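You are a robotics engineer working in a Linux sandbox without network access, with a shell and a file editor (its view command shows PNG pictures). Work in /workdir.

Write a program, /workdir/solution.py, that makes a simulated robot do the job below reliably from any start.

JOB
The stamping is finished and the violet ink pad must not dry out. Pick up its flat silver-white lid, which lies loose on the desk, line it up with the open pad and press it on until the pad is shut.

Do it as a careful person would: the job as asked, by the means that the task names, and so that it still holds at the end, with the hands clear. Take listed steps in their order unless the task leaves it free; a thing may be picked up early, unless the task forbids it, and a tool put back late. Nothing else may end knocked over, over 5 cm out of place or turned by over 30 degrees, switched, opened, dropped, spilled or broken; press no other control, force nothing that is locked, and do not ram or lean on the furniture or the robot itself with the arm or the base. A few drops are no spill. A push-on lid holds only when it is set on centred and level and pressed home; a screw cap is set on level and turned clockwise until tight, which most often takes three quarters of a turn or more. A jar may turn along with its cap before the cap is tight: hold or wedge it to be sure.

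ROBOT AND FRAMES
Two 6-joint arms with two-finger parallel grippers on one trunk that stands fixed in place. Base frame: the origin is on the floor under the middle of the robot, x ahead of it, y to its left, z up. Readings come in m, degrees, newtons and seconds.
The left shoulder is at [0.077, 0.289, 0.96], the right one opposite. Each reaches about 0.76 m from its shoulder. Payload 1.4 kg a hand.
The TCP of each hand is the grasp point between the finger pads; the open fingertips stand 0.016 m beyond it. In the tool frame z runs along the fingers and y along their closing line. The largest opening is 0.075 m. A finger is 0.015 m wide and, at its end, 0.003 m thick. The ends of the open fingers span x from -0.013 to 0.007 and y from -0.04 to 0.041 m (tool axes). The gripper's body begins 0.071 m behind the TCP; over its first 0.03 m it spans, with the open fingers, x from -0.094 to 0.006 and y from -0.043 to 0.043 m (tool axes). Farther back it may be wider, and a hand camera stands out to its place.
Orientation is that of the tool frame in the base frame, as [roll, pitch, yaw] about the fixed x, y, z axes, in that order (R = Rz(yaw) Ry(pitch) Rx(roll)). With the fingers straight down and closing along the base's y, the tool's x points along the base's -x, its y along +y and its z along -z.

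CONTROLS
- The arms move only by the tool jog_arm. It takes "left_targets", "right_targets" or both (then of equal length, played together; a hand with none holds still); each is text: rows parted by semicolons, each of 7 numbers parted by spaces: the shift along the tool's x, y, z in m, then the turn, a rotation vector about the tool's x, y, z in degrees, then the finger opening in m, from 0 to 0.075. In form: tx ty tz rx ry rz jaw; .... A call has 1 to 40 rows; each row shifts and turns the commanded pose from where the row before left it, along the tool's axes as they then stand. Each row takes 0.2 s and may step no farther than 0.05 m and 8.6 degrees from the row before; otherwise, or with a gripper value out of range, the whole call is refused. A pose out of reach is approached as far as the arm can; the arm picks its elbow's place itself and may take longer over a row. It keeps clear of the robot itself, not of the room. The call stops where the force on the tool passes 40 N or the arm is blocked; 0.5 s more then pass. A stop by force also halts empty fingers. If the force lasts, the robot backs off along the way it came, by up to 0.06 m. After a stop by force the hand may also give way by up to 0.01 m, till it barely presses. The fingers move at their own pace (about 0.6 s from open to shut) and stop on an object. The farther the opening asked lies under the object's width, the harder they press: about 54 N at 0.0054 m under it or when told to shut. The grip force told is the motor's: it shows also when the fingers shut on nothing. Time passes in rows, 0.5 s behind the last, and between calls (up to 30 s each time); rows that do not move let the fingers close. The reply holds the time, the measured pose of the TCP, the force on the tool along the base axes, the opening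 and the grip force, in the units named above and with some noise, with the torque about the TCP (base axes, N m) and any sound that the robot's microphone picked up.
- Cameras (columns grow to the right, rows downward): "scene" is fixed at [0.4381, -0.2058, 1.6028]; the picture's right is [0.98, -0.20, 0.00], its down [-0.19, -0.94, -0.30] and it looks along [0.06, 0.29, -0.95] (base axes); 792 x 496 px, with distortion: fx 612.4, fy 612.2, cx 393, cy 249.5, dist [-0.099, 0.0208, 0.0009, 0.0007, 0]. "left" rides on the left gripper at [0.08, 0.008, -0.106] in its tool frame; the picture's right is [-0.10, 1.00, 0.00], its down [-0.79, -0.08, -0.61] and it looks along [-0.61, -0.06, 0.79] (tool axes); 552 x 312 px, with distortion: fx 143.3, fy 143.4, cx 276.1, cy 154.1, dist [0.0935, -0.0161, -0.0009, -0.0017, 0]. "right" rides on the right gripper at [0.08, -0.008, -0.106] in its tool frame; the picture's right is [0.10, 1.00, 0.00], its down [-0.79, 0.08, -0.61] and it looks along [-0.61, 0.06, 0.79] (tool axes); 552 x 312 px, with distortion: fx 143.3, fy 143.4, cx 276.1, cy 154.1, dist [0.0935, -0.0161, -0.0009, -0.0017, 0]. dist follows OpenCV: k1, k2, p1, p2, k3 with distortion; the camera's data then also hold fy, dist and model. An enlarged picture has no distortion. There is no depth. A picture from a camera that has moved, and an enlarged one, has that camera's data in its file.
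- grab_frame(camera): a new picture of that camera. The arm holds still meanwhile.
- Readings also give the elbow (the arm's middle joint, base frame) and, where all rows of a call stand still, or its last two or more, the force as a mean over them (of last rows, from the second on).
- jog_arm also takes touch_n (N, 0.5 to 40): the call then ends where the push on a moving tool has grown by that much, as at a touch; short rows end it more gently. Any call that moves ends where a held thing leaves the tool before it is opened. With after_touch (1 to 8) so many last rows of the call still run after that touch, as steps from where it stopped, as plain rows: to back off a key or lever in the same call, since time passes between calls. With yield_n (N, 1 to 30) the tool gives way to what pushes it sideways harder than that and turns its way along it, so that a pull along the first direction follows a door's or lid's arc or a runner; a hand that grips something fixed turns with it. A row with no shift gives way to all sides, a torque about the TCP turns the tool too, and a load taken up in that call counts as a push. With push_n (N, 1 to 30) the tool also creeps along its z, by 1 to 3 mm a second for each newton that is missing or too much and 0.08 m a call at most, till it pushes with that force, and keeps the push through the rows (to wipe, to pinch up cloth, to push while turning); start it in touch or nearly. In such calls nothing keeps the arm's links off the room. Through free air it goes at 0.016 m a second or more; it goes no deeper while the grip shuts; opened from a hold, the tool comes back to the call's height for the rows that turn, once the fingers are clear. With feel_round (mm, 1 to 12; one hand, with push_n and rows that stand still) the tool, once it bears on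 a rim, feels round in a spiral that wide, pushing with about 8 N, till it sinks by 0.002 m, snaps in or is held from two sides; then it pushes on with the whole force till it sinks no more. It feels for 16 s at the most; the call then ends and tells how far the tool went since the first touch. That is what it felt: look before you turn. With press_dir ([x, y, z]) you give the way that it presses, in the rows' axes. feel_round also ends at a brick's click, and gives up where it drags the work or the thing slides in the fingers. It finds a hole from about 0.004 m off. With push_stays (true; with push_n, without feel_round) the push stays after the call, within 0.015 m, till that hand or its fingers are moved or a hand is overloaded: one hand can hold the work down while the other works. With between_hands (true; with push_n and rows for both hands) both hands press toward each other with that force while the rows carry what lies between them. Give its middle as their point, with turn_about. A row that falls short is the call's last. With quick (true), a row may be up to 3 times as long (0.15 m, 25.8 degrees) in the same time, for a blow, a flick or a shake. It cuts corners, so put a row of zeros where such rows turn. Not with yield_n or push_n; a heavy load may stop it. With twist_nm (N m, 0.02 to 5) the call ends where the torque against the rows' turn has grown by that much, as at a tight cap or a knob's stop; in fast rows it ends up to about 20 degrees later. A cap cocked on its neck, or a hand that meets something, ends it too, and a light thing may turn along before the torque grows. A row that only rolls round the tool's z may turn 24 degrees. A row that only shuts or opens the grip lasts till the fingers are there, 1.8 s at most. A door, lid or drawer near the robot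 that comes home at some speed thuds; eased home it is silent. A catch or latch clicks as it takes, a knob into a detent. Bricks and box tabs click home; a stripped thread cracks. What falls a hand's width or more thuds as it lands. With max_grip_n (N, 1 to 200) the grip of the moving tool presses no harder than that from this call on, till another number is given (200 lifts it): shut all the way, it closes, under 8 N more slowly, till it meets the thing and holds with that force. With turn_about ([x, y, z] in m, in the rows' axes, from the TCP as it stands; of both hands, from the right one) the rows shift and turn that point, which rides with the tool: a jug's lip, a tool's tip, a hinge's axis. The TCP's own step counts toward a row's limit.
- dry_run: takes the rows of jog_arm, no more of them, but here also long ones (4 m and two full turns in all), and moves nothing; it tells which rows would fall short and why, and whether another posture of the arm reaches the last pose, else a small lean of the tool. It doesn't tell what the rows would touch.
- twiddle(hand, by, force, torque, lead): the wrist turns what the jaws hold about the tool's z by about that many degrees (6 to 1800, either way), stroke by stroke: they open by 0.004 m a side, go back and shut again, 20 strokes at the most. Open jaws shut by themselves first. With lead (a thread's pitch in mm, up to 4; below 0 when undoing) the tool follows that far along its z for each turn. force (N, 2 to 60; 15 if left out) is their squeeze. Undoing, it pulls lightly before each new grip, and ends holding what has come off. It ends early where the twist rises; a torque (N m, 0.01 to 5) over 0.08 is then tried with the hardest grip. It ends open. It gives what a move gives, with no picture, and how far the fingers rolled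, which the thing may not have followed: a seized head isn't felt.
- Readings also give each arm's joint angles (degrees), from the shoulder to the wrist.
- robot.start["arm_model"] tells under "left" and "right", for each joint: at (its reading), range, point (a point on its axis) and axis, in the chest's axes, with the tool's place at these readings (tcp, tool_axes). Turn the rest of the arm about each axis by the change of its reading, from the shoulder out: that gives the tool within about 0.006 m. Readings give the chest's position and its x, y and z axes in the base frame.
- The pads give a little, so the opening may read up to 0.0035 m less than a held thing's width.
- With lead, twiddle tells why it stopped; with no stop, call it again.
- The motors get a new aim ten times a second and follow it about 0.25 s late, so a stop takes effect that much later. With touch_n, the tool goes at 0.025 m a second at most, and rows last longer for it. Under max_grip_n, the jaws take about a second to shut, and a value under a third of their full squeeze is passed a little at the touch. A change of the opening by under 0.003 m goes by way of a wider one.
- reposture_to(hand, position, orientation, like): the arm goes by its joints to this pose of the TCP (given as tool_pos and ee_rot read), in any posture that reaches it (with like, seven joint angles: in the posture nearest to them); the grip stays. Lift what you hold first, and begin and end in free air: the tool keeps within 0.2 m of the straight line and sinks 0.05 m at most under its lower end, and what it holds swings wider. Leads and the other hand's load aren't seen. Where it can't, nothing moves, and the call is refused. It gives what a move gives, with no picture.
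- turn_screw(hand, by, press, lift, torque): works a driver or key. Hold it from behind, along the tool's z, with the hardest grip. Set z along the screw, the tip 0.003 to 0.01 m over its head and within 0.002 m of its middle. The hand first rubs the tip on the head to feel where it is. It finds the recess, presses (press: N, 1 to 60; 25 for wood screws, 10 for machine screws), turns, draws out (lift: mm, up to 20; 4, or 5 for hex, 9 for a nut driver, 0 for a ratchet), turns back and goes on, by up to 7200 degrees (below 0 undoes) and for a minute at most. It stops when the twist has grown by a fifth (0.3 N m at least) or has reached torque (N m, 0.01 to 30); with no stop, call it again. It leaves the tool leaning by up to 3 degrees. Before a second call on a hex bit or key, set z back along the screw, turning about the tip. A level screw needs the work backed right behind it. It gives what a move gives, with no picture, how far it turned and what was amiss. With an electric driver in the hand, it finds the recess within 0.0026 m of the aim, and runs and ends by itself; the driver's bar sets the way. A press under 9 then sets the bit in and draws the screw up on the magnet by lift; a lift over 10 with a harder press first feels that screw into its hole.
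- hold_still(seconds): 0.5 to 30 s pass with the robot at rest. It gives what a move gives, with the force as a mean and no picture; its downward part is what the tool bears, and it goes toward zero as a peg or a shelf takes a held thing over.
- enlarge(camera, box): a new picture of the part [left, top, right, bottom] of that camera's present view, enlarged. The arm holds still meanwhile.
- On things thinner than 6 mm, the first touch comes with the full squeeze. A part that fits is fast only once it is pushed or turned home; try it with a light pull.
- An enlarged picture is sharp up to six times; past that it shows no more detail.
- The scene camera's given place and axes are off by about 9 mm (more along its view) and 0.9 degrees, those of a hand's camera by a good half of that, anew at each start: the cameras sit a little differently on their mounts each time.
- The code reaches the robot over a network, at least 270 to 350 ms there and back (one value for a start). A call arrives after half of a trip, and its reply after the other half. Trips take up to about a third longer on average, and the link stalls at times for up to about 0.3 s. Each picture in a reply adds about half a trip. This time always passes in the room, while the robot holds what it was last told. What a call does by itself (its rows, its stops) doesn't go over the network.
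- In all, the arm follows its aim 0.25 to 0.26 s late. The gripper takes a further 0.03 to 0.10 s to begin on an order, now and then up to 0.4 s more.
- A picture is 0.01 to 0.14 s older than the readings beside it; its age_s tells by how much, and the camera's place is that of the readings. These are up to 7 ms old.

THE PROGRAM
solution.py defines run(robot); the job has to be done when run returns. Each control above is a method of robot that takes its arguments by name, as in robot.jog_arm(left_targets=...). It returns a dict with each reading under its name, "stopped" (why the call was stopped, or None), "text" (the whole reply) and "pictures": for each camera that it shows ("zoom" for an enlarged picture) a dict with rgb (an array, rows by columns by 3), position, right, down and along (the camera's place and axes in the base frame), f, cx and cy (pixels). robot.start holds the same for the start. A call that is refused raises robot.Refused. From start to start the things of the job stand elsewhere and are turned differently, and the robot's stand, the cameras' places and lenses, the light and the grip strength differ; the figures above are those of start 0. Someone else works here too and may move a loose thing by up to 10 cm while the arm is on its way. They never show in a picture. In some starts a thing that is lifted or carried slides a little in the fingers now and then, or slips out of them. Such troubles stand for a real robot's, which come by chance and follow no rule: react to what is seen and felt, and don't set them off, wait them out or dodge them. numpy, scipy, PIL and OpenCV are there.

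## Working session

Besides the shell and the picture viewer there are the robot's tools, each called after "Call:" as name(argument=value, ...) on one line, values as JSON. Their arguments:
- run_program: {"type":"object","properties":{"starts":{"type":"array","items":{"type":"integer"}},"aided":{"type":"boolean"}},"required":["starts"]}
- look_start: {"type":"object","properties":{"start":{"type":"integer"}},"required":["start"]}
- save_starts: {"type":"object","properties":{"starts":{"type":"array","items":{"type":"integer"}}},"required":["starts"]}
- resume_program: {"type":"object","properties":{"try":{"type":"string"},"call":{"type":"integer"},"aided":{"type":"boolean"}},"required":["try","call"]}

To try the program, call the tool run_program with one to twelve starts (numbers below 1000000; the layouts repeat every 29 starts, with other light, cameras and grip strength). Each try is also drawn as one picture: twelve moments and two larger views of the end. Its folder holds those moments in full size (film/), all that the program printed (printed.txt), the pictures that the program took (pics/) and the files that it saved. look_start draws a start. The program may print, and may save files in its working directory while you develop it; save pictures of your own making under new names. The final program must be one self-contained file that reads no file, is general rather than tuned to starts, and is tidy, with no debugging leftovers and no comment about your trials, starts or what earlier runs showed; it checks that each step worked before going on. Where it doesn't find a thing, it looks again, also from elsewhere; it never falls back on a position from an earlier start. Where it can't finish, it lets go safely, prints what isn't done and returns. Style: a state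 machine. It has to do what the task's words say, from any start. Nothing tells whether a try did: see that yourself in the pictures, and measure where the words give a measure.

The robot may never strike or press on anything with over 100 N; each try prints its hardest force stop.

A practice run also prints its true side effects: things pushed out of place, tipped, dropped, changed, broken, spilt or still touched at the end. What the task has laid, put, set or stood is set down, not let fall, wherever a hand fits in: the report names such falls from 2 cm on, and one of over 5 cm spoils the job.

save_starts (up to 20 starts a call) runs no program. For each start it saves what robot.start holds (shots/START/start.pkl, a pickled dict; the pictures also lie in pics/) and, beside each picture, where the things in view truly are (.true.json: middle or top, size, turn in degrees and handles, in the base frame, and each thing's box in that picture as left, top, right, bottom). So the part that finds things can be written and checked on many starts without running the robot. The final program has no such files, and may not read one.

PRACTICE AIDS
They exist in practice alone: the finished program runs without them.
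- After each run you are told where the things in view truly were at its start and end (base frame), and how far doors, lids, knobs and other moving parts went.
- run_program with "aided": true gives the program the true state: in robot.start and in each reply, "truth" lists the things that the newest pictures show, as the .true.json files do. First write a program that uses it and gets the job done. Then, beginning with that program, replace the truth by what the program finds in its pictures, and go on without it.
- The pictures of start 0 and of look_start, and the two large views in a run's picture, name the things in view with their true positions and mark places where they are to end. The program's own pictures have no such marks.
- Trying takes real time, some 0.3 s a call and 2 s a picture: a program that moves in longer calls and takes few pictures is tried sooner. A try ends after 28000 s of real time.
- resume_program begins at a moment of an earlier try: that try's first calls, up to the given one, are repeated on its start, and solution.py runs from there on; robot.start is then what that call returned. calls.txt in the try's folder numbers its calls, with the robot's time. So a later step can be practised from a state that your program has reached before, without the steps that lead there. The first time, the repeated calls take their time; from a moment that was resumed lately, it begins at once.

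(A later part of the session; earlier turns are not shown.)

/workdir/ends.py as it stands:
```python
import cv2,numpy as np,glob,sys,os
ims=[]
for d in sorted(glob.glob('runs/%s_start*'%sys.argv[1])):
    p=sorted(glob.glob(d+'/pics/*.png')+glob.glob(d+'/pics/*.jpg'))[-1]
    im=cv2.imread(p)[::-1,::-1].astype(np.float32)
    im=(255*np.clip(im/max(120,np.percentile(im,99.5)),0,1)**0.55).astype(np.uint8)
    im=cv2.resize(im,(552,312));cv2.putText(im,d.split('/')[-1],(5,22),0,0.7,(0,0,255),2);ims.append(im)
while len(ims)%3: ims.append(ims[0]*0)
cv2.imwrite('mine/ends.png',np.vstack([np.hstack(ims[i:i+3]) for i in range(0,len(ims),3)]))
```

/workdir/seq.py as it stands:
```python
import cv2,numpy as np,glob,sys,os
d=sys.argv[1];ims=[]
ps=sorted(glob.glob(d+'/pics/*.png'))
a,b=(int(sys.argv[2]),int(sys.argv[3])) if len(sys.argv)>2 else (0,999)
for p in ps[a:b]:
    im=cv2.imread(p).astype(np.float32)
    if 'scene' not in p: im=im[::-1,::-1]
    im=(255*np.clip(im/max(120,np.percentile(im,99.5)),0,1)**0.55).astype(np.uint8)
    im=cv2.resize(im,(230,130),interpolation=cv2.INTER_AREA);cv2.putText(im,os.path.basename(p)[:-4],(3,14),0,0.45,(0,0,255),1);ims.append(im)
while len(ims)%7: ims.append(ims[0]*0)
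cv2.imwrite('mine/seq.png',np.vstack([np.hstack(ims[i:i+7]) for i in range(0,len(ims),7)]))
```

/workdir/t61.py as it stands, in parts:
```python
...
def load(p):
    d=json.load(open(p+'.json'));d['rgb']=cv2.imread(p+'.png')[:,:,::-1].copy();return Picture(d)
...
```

Call:
run_program(starts=[203,204,205,206,207,208,209,210,211,212,213,214])

```text
start 203: the program ran to its end; ended at 175 s after 90 calls; force stops 0; side effects: none; picture: runs/054_start203/film.png
truly, at the start (base frame, m): violet ink pad middle [0.657, -0.058, 0.766], turned 33.0 degrees; lid of the violet ink pad middle [0.53, 0.03, 0.766], turned -90.0 degrees; teal smile stamp middle [0.553, -0.173, 0.782], turned -90.0 degrees; pink wink stamp middle [0.588, -0.165, 0.782], turned -50.0 degrees; half stamped sheet middle [0.573, -0.291, 0.76], its own corners [[0.413, -0.205, 0.76], [0.439, -0.414, 0.76], [0.734, -0.377, 0.76], [0.708, -0.169, 0.761]], 100% lying open; cream heart stamp middle [0.621, -0.159, 0.782], turned -100.0 degrees
truly, at the end (base frame, m): violet ink pad middle [0.627, -0.04, 0.766], turned 53.0 degrees; teal smile stamp middle [0.553, -0.173, 0.782], turned -90.0 degrees; cover of the teal stamp middle [0.553, -0.173, 0.763], turned -90.0 degrees; half stamped sheet middle [0.573, -0.291, 0.76], its own corners [[0.413, -0.205, 0.76], [0.439, -0.414, 0.76], [0.734, -0.377, 0.76], [0.708, -0.169, 0.761]], 100% lying open
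The pad is shut.

start 204: the program ran to its end; ended at 105 s after 53 calls; force stops 0; side effects: none; picture: runs/054_start204/film.png
truly, at the start (base frame, m): violet ink pad middle [0.412, -0.052, 0.766], turned -120.0 degrees; teal smile stamp middle [0.503, -0.123, 0.782], turned -90.0 degrees; cover of the teal stamp middle [0.503, -0.123, 0.763], turned -90.0 degrees; pink wink stamp middle [0.538, -0.115, 0.782], turned -50.0 degrees; half stamped sheet middle [0.523, -0.241, 0.76], its own corners [[0.363, -0.155, 0.76], [0.389, -0.364, 0.76], [0.684, -0.327, 0.76], [0.658, -0.119, 0.761]], 100% lying open; cover of the pink stamp middle [0.538, -0.115, 0.763], turned -50.0 degrees; cream heart stamp middle [0.571, -0.109, 0.782], turned -100.0 degrees; cover of the cream stamp middle [0.571, -0.109, 0.763], turned -100.0 degrees; lid of the violet ink pad middle [0.48, 0.08, 0.766], turned -90.0 degrees
truly, at the end (base frame, m): violet ink pad middle [0.416, -0.054, 0.766], turned -121.0 degrees; lid of the violet ink pad middle [0.415, -0.056, 0.77], turned -121.0 degrees; half stamped sheet middle [0.523, -0.241, 0.76], its own corners [[0.363, -0.155, 0.76], [0.389, -0.364, 0.76], [0.684, -0.327, 0.76], [0.658, -0.119, 0.761]], 100% lying open; teal smile stamp middle [0.503, -0.123, 0.782], turned -90.0 degrees; cover of the teal stamp middle [0.503, -0.123, 0.763], turned -90.0 degrees; pink wink stamp middle [0.538, -0.115, 0.782], turned -50.0 degrees; cover of the pink stamp middle [0.538, -0.115, 0.763], turned -50.0 degrees
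The pad is shut.

start 205: the program ran to its end; ended at 134 s after 69 calls; force stops 0; side effects: none; picture: runs/054_start205/film.png
truly, at the start (base frame, m): violet ink pad middle [0.493, -0.014, 0.766], turned 87.0 degrees; lid of the violet ink pad middle [0.48, 0.08, 0.766], turned -90.0 degrees; teal smile stamp middle [0.503, -0.123, 0.782], turned -90.0 degrees; cover of the teal stamp middle [0.503, -0.123, 0.763], turned -90.0 degrees; pink wink stamp middle [0.538, -0.115, 0.782], turned -50.0 degrees; cover of the pink stamp middle [0.538, -0.115, 0.763], turned -50.0 degrees; cream heart stamp middle [0.571, -0.109, 0.782], turned -100.0 degrees; half stamped sheet middle [0.523, -0.241, 0.76], its own corners [[0.363, -0.155, 0.76], [0.389, -0.364, 0.76], [0.684, -0.327, 0.76], [0.658, -0.119, 0.761]], 100% lying open; cover of the cream stamp middle [0.571, -0.109, 0.763], turned -100.0 degrees
truly, at the end (base frame, m): violet ink pad middle [0.453, 0.006, 0.766], turned 89.0 degrees; half stamped sheet middle [0.523, -0.241, 0.76], its own corners [[0.363, -0.155, 0.76], [0.389, -0.364, 0.76], [0.684, -0.327, 0.76], [0.658, -0.119, 0.761]], 100% lying open; teal smile stamp middle [0.503, -0.123, 0.782], turned -90.0 degrees; cover of the teal stamp middle [0.503, -0.123, 0.763], turned -90.0 degrees; lid of the violet ink pad middle [0.453, 0.009, 0.77], turned -91.0 degrees; pink wink stamp middle [0.538, -0.115, 0.782], turned -50.0 degrees; cover of the pink stamp middle [0.538, -0.115, 0.763], turned -50.0 degrees
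The pad is shut.

start 206: the program ran to its end; ended at 133 s after 68 calls; force stops 0; side effects: none; picture: runs/054_start206/film.png
truly, at the start (base frame, m): violet ink pad middle [0.377, -0.003, 0.766], turned -90.0 degrees; teal smile stamp middle [0.503, -0.123, 0.782], turned -90.0 degrees; cover of the teal stamp middle [0.503, -0.123, 0.763], turned -90.0 degrees; pink wink stamp middle [0.538, -0.115, 0.782], turned -50.0 degrees; cover of the pink stamp middle [0.538, -0.115, 0.763], turned -50.0 degrees; half stamped sheet middle [0.523, -0.241, 0.76], its own corners [[0.363, -0.155, 0.76], [0.389, -0.364, 0.76], [0.684, -0.327, 0.76], [0.658, -0.119, 0.761]], 100% lying open; cream heart stamp middle [0.571, -0.109, 0.782], turned -100.0 degrees; cover of the cream stamp middle [0.571, -0.109, 0.763], turned -100.0 degrees; lid of the violet ink pad middle [0.48, 0.08, 0.766], turned -90.0 degrees
truly, at the end (base frame, m): violet ink pad middle [0.379, -0.004, 0.766], turned -90.0 degrees; lid of the violet ink pad middle [0.379, -0.007, 0.77], turned -90.0 degrees; half stamped sheet middle [0.523, -0.241, 0.76], its own corners [[0.363, -0.155, 0.76], [0.389, -0.364, 0.76], [0.684, -0.327, 0.76], [0.658, -0.119, 0.761]], 100% lying open; teal smile stamp middle [0.503, -0.123, 0.782], turned -90.0 degrees; cover of the teal stamp middle [0.503, -0.123, 0.763], turned -90.0 degrees; pink wink stamp middle [0.538, -0.115, 0.782], turned -50.0 degrees; cover of the pink stamp middle [0.538, -0.115, 0.763], turned -50.0 degrees
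The pad is shut.

start 207: the program ran to its end; ended at 111 s after 55 calls; force stops 0; side effects: none; picture: runs/054_start207/film.png
truly, at the start (base frame, m): violet ink pad middle [0.54, -0.07, 0.766], turned 158.0 degrees; lid of the violet ink pad middle [0.48, 0.03, 0.766], turned -90.0 degrees; teal smile stamp middle [0.503, -0.173, 0.782], turned -90.0 degrees; cover of the teal stamp middle [0.503, -0.173, 0.763], turned -90.0 degrees; pink wink stamp middle [0.538, -0.165, 0.782], turned -50.0 degrees; cream heart stamp middle [0.571, -0.159, 0.782], turned -100.0 degrees; half stamped sheet middle [0.523, -0.291, 0.76], its own corners [[0.363, -0.205, 0.76], [0.389, -0.414, 0.76], [0.684, -0.377, 0.76], [0.658, -0.169, 0.761]], 100% lying open
truly, at the end (base frame, m): violet ink pad middle [0.54, -0.07, 0.766], turned 156.0 degrees; teal smile stamp middle [0.503, -0.173, 0.782], turned -90.0 degrees; cover of the teal stamp middle [0.503, -0.173, 0.763], turned -90.0 degrees; half stamped sheet middle [0.523, -0.291, 0.76], its own corners [[0.363, -0.205, 0.76], [0.389, -0.414, 0.76], [0.684, -0.377, 0.76], [0.658, -0.169, 0.761]], 100% lying open; pink wink stamp middle [0.538, -0.165, 0.782], turned -50.0 degrees; cream heart stamp middle [0.571, -0.159, 0.782], turned -100.0 degrees
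The pad is shut.

start 208: the program ran to its end; ended at 111 s after 55 calls; force stops 0; side effects: none; picture: runs/054_start208/film.png
truly, at the start (base frame, m): violet ink pad middle [0.607, -0.078, 0.766], turned 94.0 degrees; lid of the violet ink pad middle [0.53, 0.03, 0.766], turned -90.0 degrees; teal smile stamp middle [0.553, -0.173, 0.782], turned -90.0 degrees; cover of the teal stamp middle [0.553, -0.173, 0.763], turned -90.0 degrees; pink wink stamp middle [0.588, -0.165, 0.782], turned -50.0 degrees; cover of the pink stamp middle [0.588, -0.165, 0.763], turned -50.0 degrees; half stamped sheet middle [0.573, -0.291, 0.76], its own corners [[0.413, -0.205, 0.76], [0.439, -0.414, 0.76], [0.734, -0.377, 0.76], [0.708, -0.169, 0.761]], 100% lying open; cream heart stamp middle [0.621, -0.159, 0.782], turned -100.0 degrees; cover of the cream stamp middle [0.621, -0.159, 0.763], turned -100.0 degrees
truly, at the end (base frame, m): violet ink pad middle [0.609, -0.077, 0.766], turned 95.0 degrees; teal smile stamp middle [0.553, -0.173, 0.782], turned -90.0 degrees; cover of the teal stamp middle [0.553, -0.173, 0.763], turned -90.0 degrees; half stamped sheet middle [0.573, -0.291, 0.76], its own corners [[0.413, -0.205, 0.76], [0.439, -0.414, 0.76], [0.734, -0.377, 0.76], [0.708, -0.169, 0.761]], 100% lying open
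The pad is shut.

start 209: the program ran to its end; ended at 112 s after 53 calls; force stops 0; side effects: none; picture: runs/054_start209/film.png
truly, at the start (base frame, m): violet ink pad middle [0.57, -0.017, 0.766], turned -105.0 degrees; lid of the violet ink pad middle [0.53, 0.08, 0.766], turned -90.0 degrees; teal smile stamp middle [0.553, -0.123, 0.782], turned -90.0 degrees; pink wink stamp middle [0.588, -0.115, 0.782], turned -50.0 degrees; half stamped sheet middle [0.573, -0.241, 0.76], its own corners [[0.413, -0.155, 0.76], [0.439, -0.364, 0.76], [0.734, -0.327, 0.76], [0.708, -0.119, 0.761]], 100% lying open; cream heart stamp middle [0.621, -0.109, 0.782], turned -100.0 degrees
truly, at the end (base frame, m): violet ink pad middle [0.571, -0.016, 0.766], turned -105.0 degrees; teal smile stamp middle [0.553, -0.123, 0.782], turned -90.0 degrees; half stamped sheet middle [0.573, -0.241, 0.76], its own corners [[0.413, -0.155, 0.76], [0.439, -0.364, 0.76], [0.734, -0.327, 0.76], [0.708, -0.119, 0.761]], 100% lying open
The pad is shut.

start 210: the program ran to its end; ended at 103 s after 52 calls; force stops 0; side effects: none; picture: runs/054_start210/film.png
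truly, at the start (base frame, m): violet ink pad middle [0.418, -0.048, 0.766], turned 28.0 degrees; lid of the violet ink pad middle [0.48, 0.08, 0.766], turned -90.0 degrees; teal smile stamp middle [0.503, -0.123, 0.782], turned -90.0 degrees; cover of the teal stamp middle [0.503, -0.123, 0.763], turned -90.0 degrees; pink wink stamp middle [0.538, -0.115, 0.782], turned -50.0 degrees; cover of the pink stamp middle [0.538, -0.115, 0.763], turned -50.0 degrees; half stamped sheet middle [0.523, -0.241, 0.76], its own corners [[0.363, -0.155, 0.76], [0.389, -0.364, 0.76], [0.684, -0.327, 0.76], [0.658, -0.119, 0.761]], 100% lying open; cream heart stamp middle [0.571, -0.109, 0.782], turned -100.0 degrees; cover of the cream stamp middle [0.571, -0.109, 0.763], turned -100.0 degrees
truly, at the end (base frame, m): violet ink pad middle [0.418, -0.049, 0.766], turned 28.0 degrees; lid of the violet ink pad middle [0.42, -0.048, 0.77], turned -152.0 degrees; half stamped sheet middle [0.523, -0.241, 0.76], its own corners [[0.363, -0.155, 0.76], [0.389, -0.364, 0.76], [0.684, -0.327, 0.76], [0.658, -0.119, 0.761]], 100% lying open; teal smile stamp middle [0.503, -0.123, 0.782], turned -90.0 degrees; cover of the teal stamp middle [0.503, -0.123, 0.763], turned -90.0 degrees; pink wink stamp middle [0.538, -0.115, 0.782], turned -50.0 degrees; cover of the pink stamp middle [0.538, -0.115, 0.763], turned -50.0 degrees
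The pad is shut.

start 211: the program ran to its end; ended at 103 s after 52 calls; force stops 0; side effects: none; picture: runs/054_start211/film.png
truly, at the start (base frame, m): violet ink pad middle [0.413, -0.049, 0.766], turned 60.0 degrees; lid of the violet ink pad middle [0.48, 0.08, 0.766], turned -90.0 degrees; teal smile stamp middle [0.503, -0.123, 0.782], turned -90.0 degrees; cover of the teal stamp middle [0.503, -0.123, 0.763], turned -90.0 degrees; pink wink stamp middle [0.538, -0.115, 0.782], turned -50.0 degrees; cream heart stamp middle [0.571, -0.109, 0.782], turned -100.0 degrees; half stamped sheet middle [0.523, -0.241, 0.76], its own corners [[0.363, -0.155, 0.76], [0.389, -0.364, 0.76], [0.684, -0.327, 0.76], [0.658, -0.119, 0.761]], 100% lying open
truly, at the end (base frame, m): violet ink pad middle [0.414, -0.051, 0.766], turned 60.0 degrees; lid of the violet ink pad middle [0.416, -0.049, 0.77], turned -120.0 degrees; half stamped sheet middle [0.523, -0.241, 0.76], its own corners [[0.363, -0.155, 0.76], [0.389, -0.364, 0.76], [0.684, -0.327, 0.76], [0.658, -0.119, 0.761]], 100% lying open; teal smile stamp middle [0.503, -0.123, 0.782], turned -90.0 degrees; cover of the teal stamp middle [0.503, -0.123, 0.763], turned -90.0 degrees; pink wink stamp middle [0.538, -0.115, 0.782], turned -50.0 degrees; cover of the pink stamp middle [0.538, -0.115, 0.763], turned -50.0 degrees
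The pad is shut.

start 212: the program ran to its end; ended at 144 s after 70 calls; force stops 0; side effects: none; picture: runs/054_start212/film.png
truly, at the start (base frame, m): violet ink pad middle [0.491, 0.008, 0.766], turned 49.0 degrees; teal smile stamp middle [0.553, -0.073, 0.782], turned -90.0 degrees; cover of the teal stamp middle [0.553, -0.073, 0.763], turned -90.0 degrees; pink wink stamp middle [0.588, -0.065, 0.782], turned -50.0 degrees; cover of the pink stamp middle [0.588, -0.065, 0.763], turned -50.0 degrees; half stamped sheet middle [0.573, -0.191, 0.76], its own corners [[0.413, -0.105, 0.76], [0.439, -0.314, 0.76], [0.734, -0.277, 0.76], [0.708, -0.069, 0.761]], 100% lying open; lid of the violet ink pad middle [0.53, 0.13, 0.766], turned -90.0 degrees; cream heart stamp middle [0.621, -0.059, 0.782], turned -100.0 degrees; cover of the cream stamp middle [0.621, -0.059, 0.763], turned -100.0 degrees
truly, at the end (base frame, m): violet ink pad middle [0.498, 0.005, 0.766], turned 49.0 degrees
The pad is shut.

start 213: the program ran to its end; ended at 109 s after 53 calls; force stops 0; side effects: none; picture: runs/054_start213/film.png
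truly, at the start (base frame, m): violet ink pad middle [0.535, -0.032, 0.766], turned -85.0 degrees; lid of the violet ink pad middle [0.48, 0.08, 0.766], turned -90.0 degrees; half stamped sheet middle [0.523, -0.241, 0.76], its own corners [[0.363, -0.155, 0.76], [0.389, -0.364, 0.76], [0.684, -0.327, 0.76], [0.658, -0.119, 0.761]], 100% lying open; teal smile stamp middle [0.503, -0.123, 0.782], turned -90.0 degrees; cover of the teal stamp middle [0.503, -0.123, 0.763], turned -90.0 degrees; pink wink stamp middle [0.538, -0.115, 0.782], turned -50.0 degrees; cover of the pink stamp middle [0.538, -0.115, 0.763], turned -50.0 degrees; cream heart stamp middle [0.571, -0.109, 0.782], turned -100.0 degrees; lid of the red ink pad middle [0.44, -0.78, 0.77], turned -86.0 degrees; red ink pad middle [0.44, -0.778, 0.766], turned -86.0 degrees; cover of the cream stamp middle [0.571, -0.109, 0.763], turned -100.0 degrees
truly, at the end (base frame, m): violet ink pad middle [0.54, -0.032, 0.766], turned -86.0 degrees; half stamped sheet middle [0.523, -0.241, 0.76], its own corners [[0.363, -0.155, 0.76], [0.389, -0.364, 0.76], [0.684, -0.327, 0.76], [0.658, -0.119, 0.761]], 100% lying open; teal smile stamp middle [0.503, -0.123, 0.782], turned -90.0 degrees; cover of the teal stamp middle [0.503, -0.123, 0.763], turned -90.0 degrees; pink wink stamp middle [0.538, -0.115, 0.782], turned -50.0 degrees; cover of the pink stamp middle [0.538, -0.115, 0.763], turned -50.0 degrees
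The pad is shut.

start 214: the program ran to its end; ended at 114 s after 55 calls; force stops 0; side effects: none; picture: runs/054_start214/film.png
truly, at the start (base frame, m): violet ink pad middle [0.504, -0.02, 0.766], turned 77.0 degrees; teal smile stamp middle [0.503, -0.123, 0.782], turned -90.0 degrees; cover of the teal stamp middle [0.503, -0.123, 0.763], turned -90.0 degrees; lid of the violet ink pad middle [0.48, 0.08, 0.766], turned -90.0 degrees; pink wink stamp middle [0.538, -0.115, 0.782], turned -50.0 degrees; cover of the pink stamp middle [0.538, -0.115, 0.763], turned -50.0 degrees; half stamped sheet middle [0.523, -0.241, 0.76], its own corners [[0.363, -0.155, 0.76], [0.389, -0.364, 0.76], [0.684, -0.327, 0.76], [0.658, -0.119, 0.761]], 100% lying open; cream heart stamp middle [0.571, -0.109, 0.782], turned -100.0 degrees; cover of the cream stamp middle [0.571, -0.109, 0.763], turned -100.0 degrees
truly, at the end (base frame, m): violet ink pad middle [0.507, -0.023, 0.766], turned 77.0 degrees; half stamped sheet middle [0.523, -0.241, 0.76], its own corners [[0.363, -0.155, 0.76], [0.389, -0.364, 0.76], [0.684, -0.327, 0.76], [0.658, -0.119, 0.761]], 100% lying open; teal smile stamp middle [0.503, -0.123, 0.782], turned -90.0 degrees; cover of the teal stamp middle [0.503, -0.123, 0.763], turned -90.0 degrees; pink wink stamp middle [0.538, -0.115, 0.782], turned -50.0 degrees; cover of the pink stamp middle [0.538, -0.115, 0.763], turned -50.0 degrees
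The pad is shut.
```

```bash
cd /workdir && python3 ends.py 054; for d in runs/054_*; do echo -n "${d:14} "; awk '{printf "%s", substr($4,1,1)}' $d/calls.txt; echo; done
```

```text
203 jjgegegjjegeejjgeejejejejejejejjjjjjjjgegegjjgeejjgeejejejejejejejegejjejejejejejjjjjjejjj
204 jjgegegjjegeejjgeejejejejejejejegejjejejejejjjjjjejjj
205 jjgegegjjegeejjgeejejejejejejejejejejejejejegejegejjejejejejjjjjjejjj
206 jjgegegjjegejjjjjgegegjjgejejjgeejejejejejejejegejjejejejejjjjjjejjj
207 jjgegegjjjegeejjgeejejejejejejejejegejjejejejejjjjjejjj
208 jjgegegjjjegeejjgeejejejejejejjejegejjejejejejjjjjjejjj
209 jjgegegjjegeejjgeejejejejejejejegejjejejejejjjjjjejjj
210 jjgegegjjegeejjgeejejejejejejejegejjejejejejjjjjejjj
211 jjgegegjjegeejjgeejejejejejejejegejjejejejejjjjjejjj
212 jjgegegjjegejjjjjgegegjjgejejjgeejejejejejejejejegejjejejejejjjjjjejjj
213 jjgegegjjegeejjgeejejejejejejejegejjejejejejjjjjjejjj
214 jjgegegjjegeejjgeejejejejejejejegejjejejejejejjjjjjejjj
```

View /workdir/mine/ends.png

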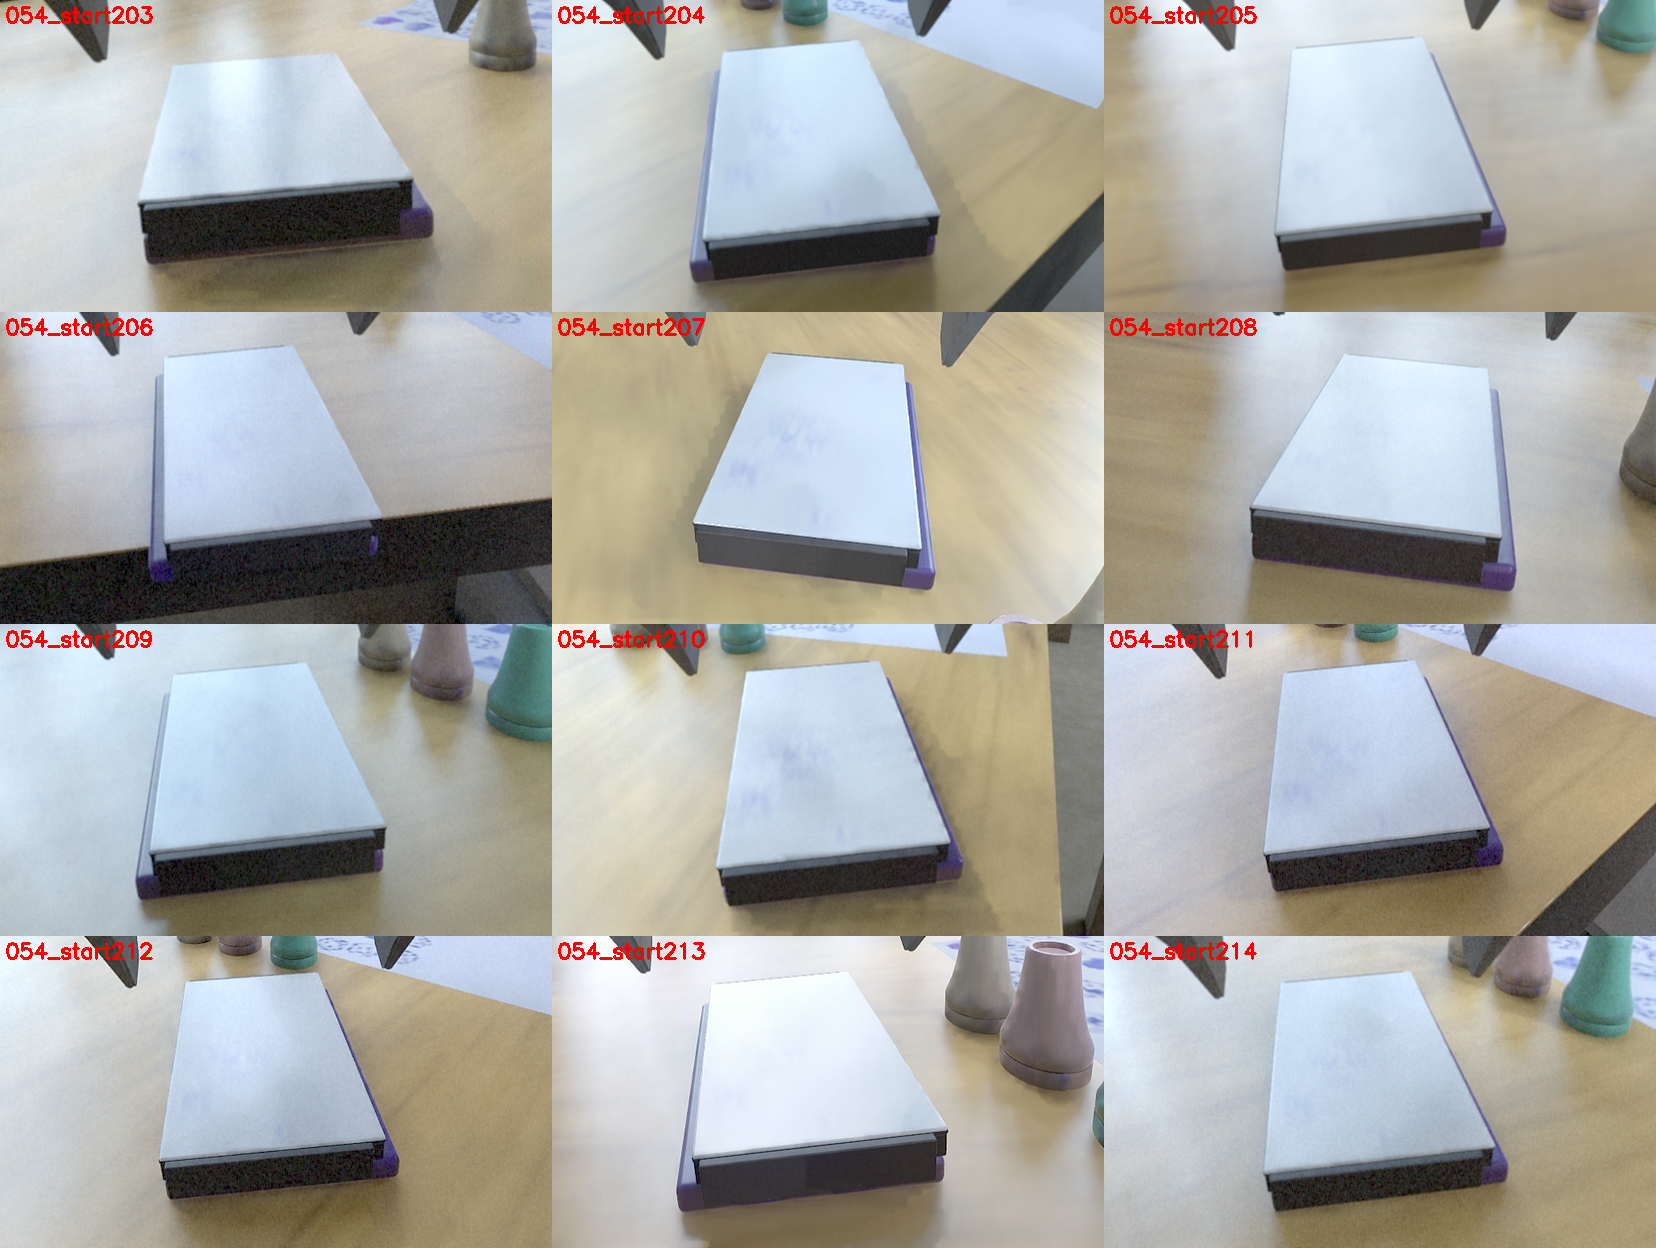

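```bash
cd /workdir && python3 seq.py runs/054_start205 7 42; python3 - <<'EOF'
import json,glob
for p in sorted(glob.glob('/workdir/runs/054_start205/pics/*.json'))[8:32]:
    d=json.load(open(p)); print(p.split('/')[-1],d.get('position'),d.get('along'))
EOF
```

```text
013_zoom.json [0.3286, -0.0212, 0.909] [0.9208, -0.1, -0.3769]
014_left.json [0.3287, -0.0211, 0.9091] [0.9209, -0.0999, -0.3768]
015_zoom.json [0.3286, -0.021, 0.9089] [0.9208, -0.0998, -0.377]
016_zoom.json [0.3286, -0.021, 0.9089] [0.9208, -0.0998, -0.3771]
020_left.json [0.3209, 0.0722, 0.9086] [0.9287, -0.0441, -0.3681]
021_zoom.json [0.3209, 0.0723, 0.9084] [0.9284, -0.0439, -0.3688]
023_zoom.json [0.3208, 0.0724, 0.9083] [0.9284, -0.0438, -0.369]
025_zoom.json [0.3528, 0.0852, 0.8911] [0.9271, -0.1041, -0.3601]
028_zoom.json [0.3523, 0.0898, 0.8627] [0.9218, -0.1128, -0.3709]
031_zoom.json [0.3504, 0.0883, 0.8391] [0.9254, -0.0939, -0.3672]
033_zoom.json [0.3497, 0.0893, 0.8373] [0.9253, -0.0982, -0.3662]
036_zoom.json [0.35, 0.0894, 0.8372] [0.9248, -0.0971, -0.3679]
038_zoom.json [0.3505, 0.0897, 0.8363] [0.9262, -0.1023, -0.3629]
041_zoom.json [0.3489, 0.0906, 0.8347] [0.9208, -0.0966, -0.3779]
043_zoom.json [0.3485, 0.0893, 0.8342] [0.9254, -0.0936, -0.3673]
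046_zoom.json [0.3486, 0.0912, 0.8352] [0.9227, -0.1038, -0.3714]
048_zoom.json [0.3495, 0.091, 0.8368] [0.924, -0.1005, -0.369]
051_zoom.json [0.3498, 0.0912, 0.8369] [0.9242, -0.1004, -0.3684]
053_zoom.json [0.346, 0.0933, 0.8695] [0.9147, -0.0954, -0.3929]
056_zoom.json [0.3734, 0.0016, 0.8833] [0.9174, -0.158, -0.3652]
057_left.json [0.3734, 0.0015, 0.8833] [0.9174, -0.158, -0.3652]
058_zoom.json [0.3734, 0.0014, 0.8833] [0.9175, -0.1582, -0.365]
061_zoom.json [0.3289, 0.0255, 0.8754] [0.913, -0.1149, -0.3914]
062_left.json [0.3288, 0.0255, 0.8754] [0.913, -0.1149, -0.3914]
```

View /workdir/mine/seq.png

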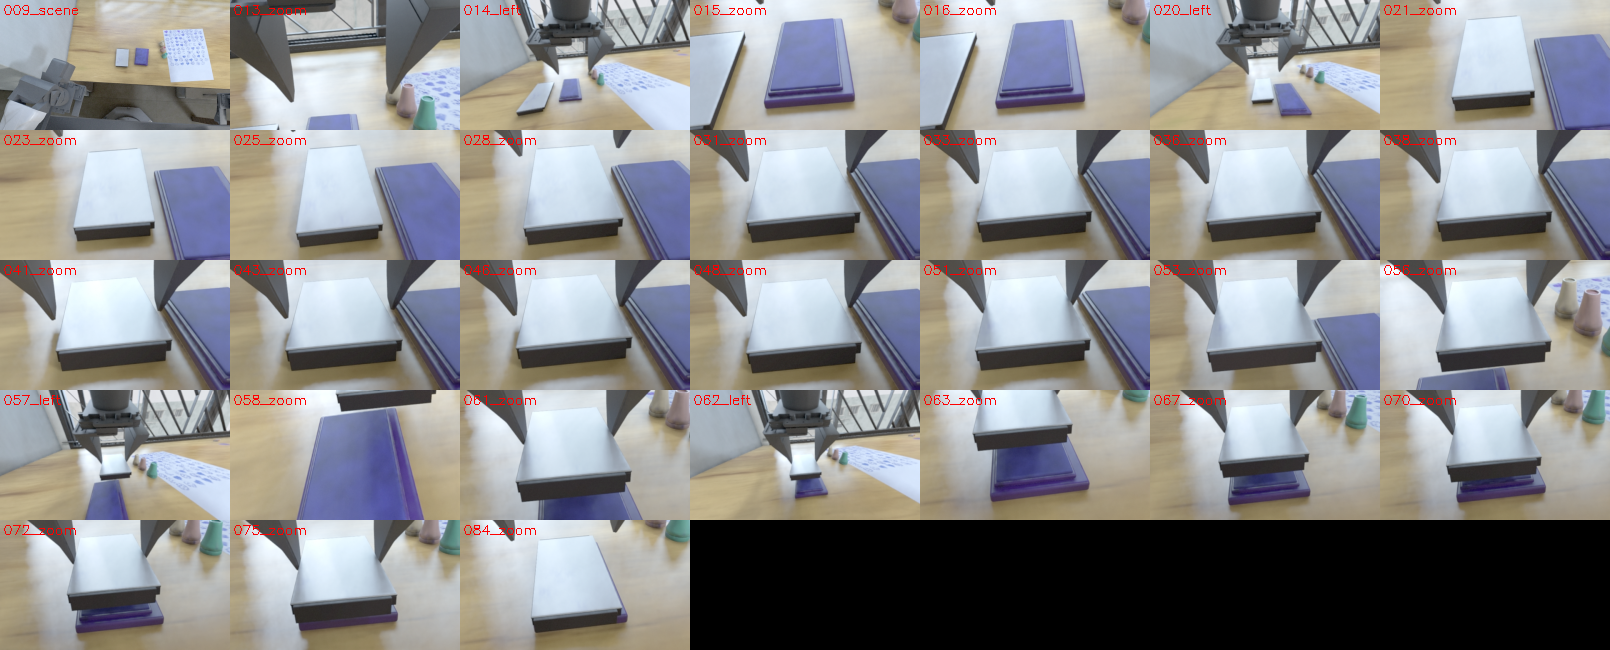

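Call:
run_program(starts=[215,216,217,218,219,220,221,222,223,224,225,226])

```text
start 215: the program ran to its end; ended at 109 s after 52 calls; force stops 0; side effects: none; picture: runs/055_start215/film.png
truly, at the start (base frame, m): violet ink pad middle [0.541, -0.01, 0.766], turned -107.0 degrees; lid of the violet ink pad middle [0.48, 0.08, 0.766], turned -90.0 degrees; teal smile stamp middle [0.503, -0.123, 0.782], turned -90.0 degrees; cover of the teal stamp middle [0.503, -0.123, 0.763], turned -90.0 degrees; pink wink stamp middle [0.538, -0.115, 0.782], turned -50.0 degrees; cover of the pink stamp middle [0.538, -0.115, 0.763], turned -50.0 degrees; cream heart stamp middle [0.571, -0.109, 0.782], turned -100.0 degrees; cover of the cream stamp middle [0.571, -0.109, 0.763], turned -100.0 degrees; half stamped sheet middle [0.523, -0.241, 0.76], its own corners [[0.363, -0.155, 0.76], [0.389, -0.364, 0.76], [0.684, -0.327, 0.76], [0.658, -0.119, 0.761]], 100% lying open
truly, at the end (base frame, m): violet ink pad middle [0.542, -0.011, 0.766], turned -107.0 degrees; half stamped sheet middle [0.523, -0.241, 0.76], its own corners [[0.363, -0.155, 0.76], [0.389, -0.364, 0.76], [0.684, -0.327, 0.76], [0.658, -0.119, 0.761]], 100% lying open; teal smile stamp middle [0.503, -0.123, 0.782], turned -90.0 degrees; cover of the teal stamp middle [0.503, -0.123, 0.763], turned -90.0 degrees; pink wink stamp middle [0.538, -0.115, 0.782], turned -50.0 degrees; cover of the pink stamp middle [0.538, -0.115, 0.763], turned -50.0 degrees
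The pad is shut.

start 216: the program ran to its end; ended at 109 s after 53 calls; force stops 0; side effects: none; picture: runs/055_start216/film.png
truly, at the start (base frame, m): violet ink pad middle [0.473, -0.007, 0.766], turned -167.0 degrees; lid of the violet ink pad middle [0.53, 0.13, 0.766], turned -90.0 degrees; teal smile stamp middle [0.553, -0.073, 0.782], turned -90.0 degrees; cover of the teal stamp middle [0.553, -0.073, 0.763], turned -90.0 degrees; pink wink stamp middle [0.588, -0.065, 0.782], turned -50.0 degrees; half stamped sheet middle [0.573, -0.191, 0.76], its own corners [[0.413, -0.105, 0.76], [0.439, -0.314, 0.76], [0.734, -0.277, 0.76], [0.708, -0.069, 0.761]], 100% lying open; cover of the pink stamp middle [0.588, -0.065, 0.763], turned -50.0 degrees; cream heart stamp middle [0.621, -0.059, 0.782], turned -100.0 degrees; cover of the cream stamp middle [0.621, -0.059, 0.763], turned -100.0 degrees
truly, at the end (base frame, m): violet ink pad middle [0.477, -0.011, 0.766], turned -167.0 degrees; lid of the violet ink pad middle [0.474, -0.011, 0.77], turned -167.0 degrees
The pad is shut.

start 217: the program ran to its end; ended at 119 s after 61 calls; force stops 0; side effects: none; picture: runs/055_start217/film.png
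truly, at the start (base frame, m): violet ink pad middle [0.539, -0.027, 0.766], turned -50.0 degrees; teal smile stamp middle [0.503, -0.123, 0.782], turned -90.0 degrees; cover of the teal stamp middle [0.503, -0.123, 0.763], turned -90.0 degrees; pink wink stamp middle [0.538, -0.115, 0.782], turned -50.0 degrees; cover of the pink stamp middle [0.538, -0.115, 0.763], turned -50.0 degrees; half stamped sheet middle [0.523, -0.241, 0.76], its own corners [[0.363, -0.155, 0.76], [0.389, -0.364, 0.76], [0.684, -0.327, 0.76], [0.658, -0.119, 0.761]], 100% lying open; cream heart stamp middle [0.571, -0.109, 0.782], turned -100.0 degrees; cover of the cream stamp middle [0.571, -0.109, 0.763], turned -100.0 degrees; lid of the violet ink pad middle [0.48, 0.08, 0.766], turned -90.0 degrees
truly, at the end (base frame, m): violet ink pad middle [0.545, -0.022, 0.766], turned -49.0 degrees; half stamped sheet middle [0.523, -0.241, 0.76], its own corners [[0.363, -0.155, 0.76], [0.389, -0.364, 0.76], [0.684, -0.327, 0.76], [0.658, -0.119, 0.761]], 100% lying open; teal smile stamp middle [0.503, -0.123, 0.782], turned -90.0 degrees; cover of the teal stamp middle [0.503, -0.123, 0.763], turned -90.0 degrees; pink wink stamp middle [0.538, -0.115, 0.782], turned -50.0 degrees; cover of the pink stamp middle [0.538, -0.115, 0.763], turned -50.0 degrees
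The pad is shut.

start 218: the program ran to its end; ended at 119 s after 55 calls; force stops 0; side effects: none; picture: runs/055_start218/film.png
truly, at the start (base frame, m): violet ink pad middle [0.436, -0.056, 0.766], turned -13.0 degrees; teal smile stamp middle [0.503, -0.123, 0.782], turned -90.0 degrees; cover of the teal stamp middle [0.503, -0.123, 0.763], turned -90.0 degrees; pink wink stamp middle [0.538, -0.115, 0.782], turned -50.0 degrees; half stamped sheet middle [0.523, -0.241, 0.76], its own corners [[0.363, -0.155, 0.76], [0.389, -0.364, 0.76], [0.684, -0.327, 0.76], [0.658, -0.119, 0.761]], 100% lying open; cover of the pink stamp middle [0.538, -0.115, 0.763], turned -50.0 degrees; cream heart stamp middle [0.571, -0.109, 0.782], turned -100.0 degrees; cover of the cream stamp middle [0.571, -0.109, 0.763], turned -100.0 degrees; lid of the violet ink pad middle [0.48, 0.08, 0.766], turned -90.0 degrees
truly, at the end (base frame, m): violet ink pad middle [0.436, -0.056, 0.766], turned -13.0 degrees; lid of the violet ink pad middle [0.439, -0.057, 0.77], turned 167.0 degrees; half stamped sheet middle [0.523, -0.241, 0.76], its own corners [[0.363, -0.155, 0.76], [0.389, -0.364, 0.76], [0.684, -0.327, 0.76], [0.658, -0.119, 0.761]], 100% lying open; teal smile stamp middle [0.503, -0.123, 0.782], turned -90.0 degrees; cover of the teal stamp middle [0.503, -0.123, 0.763], turned -90.0 degrees; pink wink stamp middle [0.538, -0.115, 0.782], turned -50.0 degrees; cover of the pink stamp middle [0.538, -0.115, 0.763], turned -50.0 degrees
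The pad is shut.

start 219: the program ran to its end; ended at 114 s after 56 calls; force stops 0; side effects: none; picture: runs/055_start219/film.png
truly, at the start (base frame, m): violet ink pad middle [0.493, 0.001, 0.766], turned 79.0 degrees; lid of the violet ink pad middle [0.53, 0.13, 0.766], turned -90.0 degrees; teal smile stamp middle [0.553, -0.073, 0.782], turned -90.0 degrees; cover of the teal stamp middle [0.553, -0.073, 0.763], turned -90.0 degrees; pink wink stamp middle [0.588, -0.065, 0.782], turned -50.0 degrees; cover of the pink stamp middle [0.588, -0.065, 0.763], turned -50.0 degrees; half stamped sheet middle [0.573, -0.191, 0.76], its own corners [[0.413, -0.105, 0.76], [0.439, -0.314, 0.76], [0.734, -0.277, 0.76], [0.708, -0.069, 0.761]], 100% lying open; cream heart stamp middle [0.621, -0.059, 0.782], turned -100.0 degrees; cover of the cream stamp middle [0.621, -0.059, 0.763], turned -100.0 degrees
truly, at the end (base frame, m): violet ink pad middle [0.495, -0.002, 0.766], turned 78.0 degrees
The pad is shut.

start 220: the program ran to its end; ended at 177 s after 87 calls; force stops 0; side effects: none; picture: runs/055_start220/film.png
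truly, at the start (base frame, m): violet ink pad middle [0.595, -0.026, 0.766], turned -88.0 degrees; teal smile stamp middle [0.503, -0.123, 0.782], turned -90.0 degrees; cover of the teal stamp middle [0.503, -0.123, 0.763], turned -90.0 degrees; lid of the violet ink pad middle [0.48, 0.08, 0.766], turned -90.0 degrees; pink wink stamp middle [0.538, -0.115, 0.782], turned -50.0 degrees; half stamped sheet middle [0.523, -0.241, 0.76], its own corners [[0.363, -0.155, 0.76], [0.389, -0.364, 0.76], [0.684, -0.327, 0.76], [0.658, -0.119, 0.761]], 100% lying open; cover of the pink stamp middle [0.538, -0.115, 0.763], turned -50.0 degrees; cream heart stamp middle [0.571, -0.109, 0.782], turned -100.0 degrees; cover of the cream stamp middle [0.571, -0.109, 0.763], turned -100.0 degrees
truly, at the end (base frame, m): violet ink pad middle [0.599, -0.023, 0.766], turned -87.0 degrees; half stamped sheet middle [0.523, -0.241, 0.76], its own corners [[0.363, -0.155, 0.76], [0.389, -0.364, 0.76], [0.684, -0.327, 0.76], [0.658, -0.119, 0.761]], 100% lying open; teal smile stamp middle [0.503, -0.123, 0.782], turned -90.0 degrees; cover of the teal stamp middle [0.503, -0.123, 0.763], turned -90.0 degrees; pink wink stamp middle [0.538, -0.115, 0.782], turned -50.0 degrees; cover of the pink stamp middle [0.538, -0.115, 0.763], turned -50.0 degrees
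The pad is shut.

start 221: the program ran to its end; ended at 108 s after 55 calls; force stops 0; side effects: none; picture: runs/055_start221/film.png
truly, at the start (base frame, m): violet ink pad middle [0.437, -0.053, 0.766], turned 68.0 degrees; lid of the violet ink pad middle [0.53, 0.08, 0.766], turned -90.0 degrees; teal smile stamp middle [0.553, -0.123, 0.782], turned -90.0 degrees; pink wink stamp middle [0.588, -0.115, 0.782], turned -50.0 degrees; cream heart stamp middle [0.621, -0.109, 0.782], turned -100.0 degrees; cover of the cream stamp middle [0.621, -0.109, 0.763], turned -100.0 degrees; half stamped sheet middle [0.573, -0.241, 0.76], its own corners [[0.413, -0.155, 0.76], [0.439, -0.364, 0.76], [0.734, -0.327, 0.76], [0.708, -0.119, 0.761]], 100% lying open
truly, at the end (base frame, m): violet ink pad middle [0.441, -0.057, 0.766], turned 68.0 degrees; lid of the violet ink pad middle [0.442, -0.055, 0.77], turned -112.0 degrees; half stamped sheet middle [0.573, -0.241, 0.76], its own corners [[0.413, -0.155, 0.76], [0.439, -0.364, 0.76], [0.734, -0.327, 0.76], [0.708, -0.119, 0.761]], 100% lying open; teal smile stamp middle [0.553, -0.123, 0.782], turned -90.0 degrees
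The pad is shut.

start 222: the program ran to its end; ended at 103 s after 52 calls; force stops 0; side effects: none; picture: runs/055_start222/film.png
truly, at the start (base frame, m): violet ink pad middle [0.442, -0.058, 0.766], turned -127.0 degrees; lid of the violet ink pad middle [0.53, 0.08, 0.766], turned -90.0 degrees; teal smile stamp middle [0.553, -0.123, 0.782], turned -90.0 degrees; cover of the teal stamp middle [0.553, -0.123, 0.763], turned -90.0 degrees; pink wink stamp middle [0.588, -0.115, 0.782], turned -50.0 degrees; cover of the pink stamp middle [0.588, -0.115, 0.763], turned -50.0 degrees; half stamped sheet middle [0.573, -0.241, 0.76], its own corners [[0.413, -0.155, 0.76], [0.439, -0.364, 0.76], [0.734, -0.327, 0.76], [0.708, -0.119, 0.761]], 100% lying open; cream heart stamp middle [0.621, -0.109, 0.782], turned -100.0 degrees; cover of the cream stamp middle [0.621, -0.109, 0.763], turned -100.0 degrees
truly, at the end (base frame, m): violet ink pad middle [0.443, -0.06, 0.766], turned -128.0 degrees; lid of the violet ink pad middle [0.441, -0.062, 0.77], turned -128.0 degrees; teal smile stamp middle [0.553, -0.123, 0.782], turned -90.0 degrees; half stamped sheet middle [0.573, -0.241, 0.76], its own corners [[0.413, -0.155, 0.76], [0.439, -0.364, 0.76], [0.734, -0.327, 0.76], [0.708, -0.119, 0.761]], 100% lying open
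The pad is shut.

start 223: the program ran to its end; ended at 109 s after 53 calls; force stops 0; side effects: none; picture: runs/055_start223/film.png
truly, at the start (base frame, m): violet ink pad middle [0.488, -0.058, 0.766], turned 83.0 degrees; lid of the violet ink pad middle [0.53, 0.08, 0.766], turned -90.0 degrees; lid of the red ink pad middle [0.49, -0.78, 0.77], turned -86.0 degrees; red ink pad middle [0.49, -0.778, 0.766], turned -86.0 degrees; half stamped sheet middle [0.573, -0.241, 0.76], its own corners [[0.413, -0.155, 0.76], [0.439, -0.364, 0.76], [0.734, -0.327, 0.76], [0.708, -0.119, 0.761]], 100% lying open; teal smile stamp middle [0.553, -0.123, 0.782], turned -90.0 degrees; cover of the teal stamp middle [0.553, -0.123, 0.763], turned -90.0 degrees; pink wink stamp middle [0.588, -0.115, 0.782], turned -50.0 degrees; cover of the pink stamp middle [0.588, -0.115, 0.763], turned -50.0 degrees
truly, at the end (base frame, m): violet ink pad middle [0.491, -0.058, 0.766], turned 81.0 degrees; lid of the violet ink pad middle [0.491, -0.056, 0.77], turned -99.0 degrees; teal smile stamp middle [0.553, -0.123, 0.782], turned -90.0 degrees; half stamped sheet middle [0.573, -0.241, 0.76], its own corners [[0.413, -0.155, 0.76], [0.439, -0.364, 0.76], [0.734, -0.327, 0.76], [0.708, -0.119, 0.761]], 100% lying open
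The pad is shut.

start 224: the program ran to its end; ended at 105 s after 53 calls; force stops 0; side effects: none; picture: runs/055_start224/film.png
truly, at the start (base frame, m): violet ink pad middle [0.554, -0.016, 0.766], turned -76.0 degrees; lid of the violet ink pad middle [0.53, 0.08, 0.766], turned -90.0 degrees; teal smile stamp middle [0.553, -0.123, 0.782], turned -90.0 degrees; cover of the teal stamp middle [0.553, -0.123, 0.763], turned -90.0 degrees; pink wink stamp middle [0.588, -0.115, 0.782], turned -50.0 degrees; cover of the pink stamp middle [0.588, -0.115, 0.763], turned -50.0 degrees; cream heart stamp middle [0.621, -0.109, 0.782], turned -100.0 degrees; cover of the cream stamp middle [0.621, -0.109, 0.763], turned -100.0 degrees; half stamped sheet middle [0.573, -0.241, 0.76], its own corners [[0.413, -0.155, 0.76], [0.439, -0.364, 0.76], [0.734, -0.327, 0.76], [0.708, -0.119, 0.761]], 100% lying open
truly, at the end (base frame, m): violet ink pad middle [0.558, -0.018, 0.766], turned -76.0 degrees; teal smile stamp middle [0.553, -0.123, 0.782], turned -90.0 degrees; half stamped sheet middle [0.573, -0.241, 0.76], its own corners [[0.413, -0.155, 0.76], [0.439, -0.364, 0.76], [0.734, -0.327, 0.76], [0.708, -0.119, 0.761]], 100% lying open
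The pad is shut.

start 225: the program ran to its end; ended at 125 s after 61 calls; force stops 0; side effects: none; picture: runs/055_start225/film.png
truly, at the start (base frame, m): violet ink pad middle [0.572, -0.028, 0.766], turned 100.0 degrees; teal smile stamp middle [0.603, -0.123, 0.782], turned -90.0 degrees; lid of the violet ink pad middle [0.58, 0.08, 0.766], turned -90.0 degrees; cover of the teal stamp middle [0.603, -0.123, 0.763], turned -90.0 degrees; pink wink stamp middle [0.638, -0.115, 0.782], turned -50.0 degrees; cover of the pink stamp middle [0.638, -0.115, 0.763], turned -50.0 degrees; half stamped sheet middle [0.623, -0.241, 0.76], its own corners [[0.463, -0.155, 0.76], [0.489, -0.364, 0.76], [0.784, -0.327, 0.76], [0.758, -0.119, 0.761]], 100% lying open; cream heart stamp middle [0.671, -0.109, 0.782], turned -100.0 degrees; cover of the cream stamp middle [0.671, -0.109, 0.763], turned -100.0 degrees
truly, at the end (base frame, m): violet ink pad middle [0.576, -0.03, 0.766], turned 99.0 degrees
The pad is shut.

start 226: the program ran to its end; ended at 122 s after 56 calls; force stops 0; side effects: none; picture: runs/055_start226/film.png
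truly, at the start (base frame, m): violet ink pad middle [0.431, -0.07, 0.766], turned -173.0 degrees; teal smile stamp middle [0.553, -0.173, 0.782], turned -90.0 degrees; lid of the violet ink pad middle [0.53, 0.03, 0.766], turned -90.0 degrees; pink wink stamp middle [0.588, -0.165, 0.782], turned -50.0 degrees; cover of the pink stamp middle [0.588, -0.165, 0.763], turned -50.0 degrees; half stamped sheet middle [0.573, -0.291, 0.76], its own corners [[0.413, -0.205, 0.76], [0.439, -0.414, 0.76], [0.734, -0.377, 0.76], [0.708, -0.169, 0.761]], 100% lying open; cream heart stamp middle [0.621, -0.159, 0.782], turned -100.0 degrees; cover of the cream stamp middle [0.621, -0.159, 0.763], turned -100.0 degrees
truly, at the end (base frame, m): violet ink pad middle [0.433, -0.073, 0.766], turned -173.0 degrees; lid of the violet ink pad middle [0.431, -0.073, 0.77], turned -172.0 degrees; teal smile stamp middle [0.553, -0.173, 0.782], turned -90.0 degrees; cover of the teal stamp middle [0.553, -0.173, 0.763], turned -90.0 degrees; half stamped sheet middle [0.573, -0.291, 0.76], its own corners [[0.413, -0.205, 0.76], [0.439, -0.414, 0.76], [0.734, -0.377, 0.76], [0.708, -0.169, 0.761]], 100% lying open
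The pad is shut.
```

```bash
cd /workdir; md5sum solution.py; python3 ends.py 055; for d in runs/055_*; do echo -n "${d:14} "; awk '{printf "%s", substr($4,1,1)}' $d/calls.txt; echo; done
```

```text
d2b8564c83f4cb57e5c68b6510326656  solution.py
215 jjgegegjjegeejjgeejejejejejejejegejjejejejejjjjjejjj
216 jjgegegjjegeejjgeejejejejejejejegejjejejejejjjjjjejjj
217 jjgegegjjjegeejjgeejjgeejejejejejejejejegejjejejejejjjjjjejjj
218 jjgegegjjegeejjgeejejejejejejejegejjejejejejejjjjjjejjj
219 jjgegegjjegeejjgeejejejejejejejegejjejejejejejejjjjjejjj
220 jjgegegjjjegeejjgeejejejejejejejejejejejejjejegejjejejejejjjjjjejegejjejejejejjjjjjejjj
221 jjgegegjjegeejjgeejejejejejejejegejjejejejejejjjjjjejjj
222 jjgegegjjegeejjgeejejejejejejejegejjejejejejjjjjejjj
223 jjgegegjjegeejjgeejejejejejejejegejjejejejejjjjjjejjj
224 jjgegegjjegeejjgeejejejejejejejegejjejejejejjjjjjejjj
225 jjgegegjjegeejjgeejjgeejejejejejejejegejjejejejejejjjjjjjejjj
226 jjgegegjjegeejjgeejejejejejejejegejjejejejejejjjjjjjejjj
```

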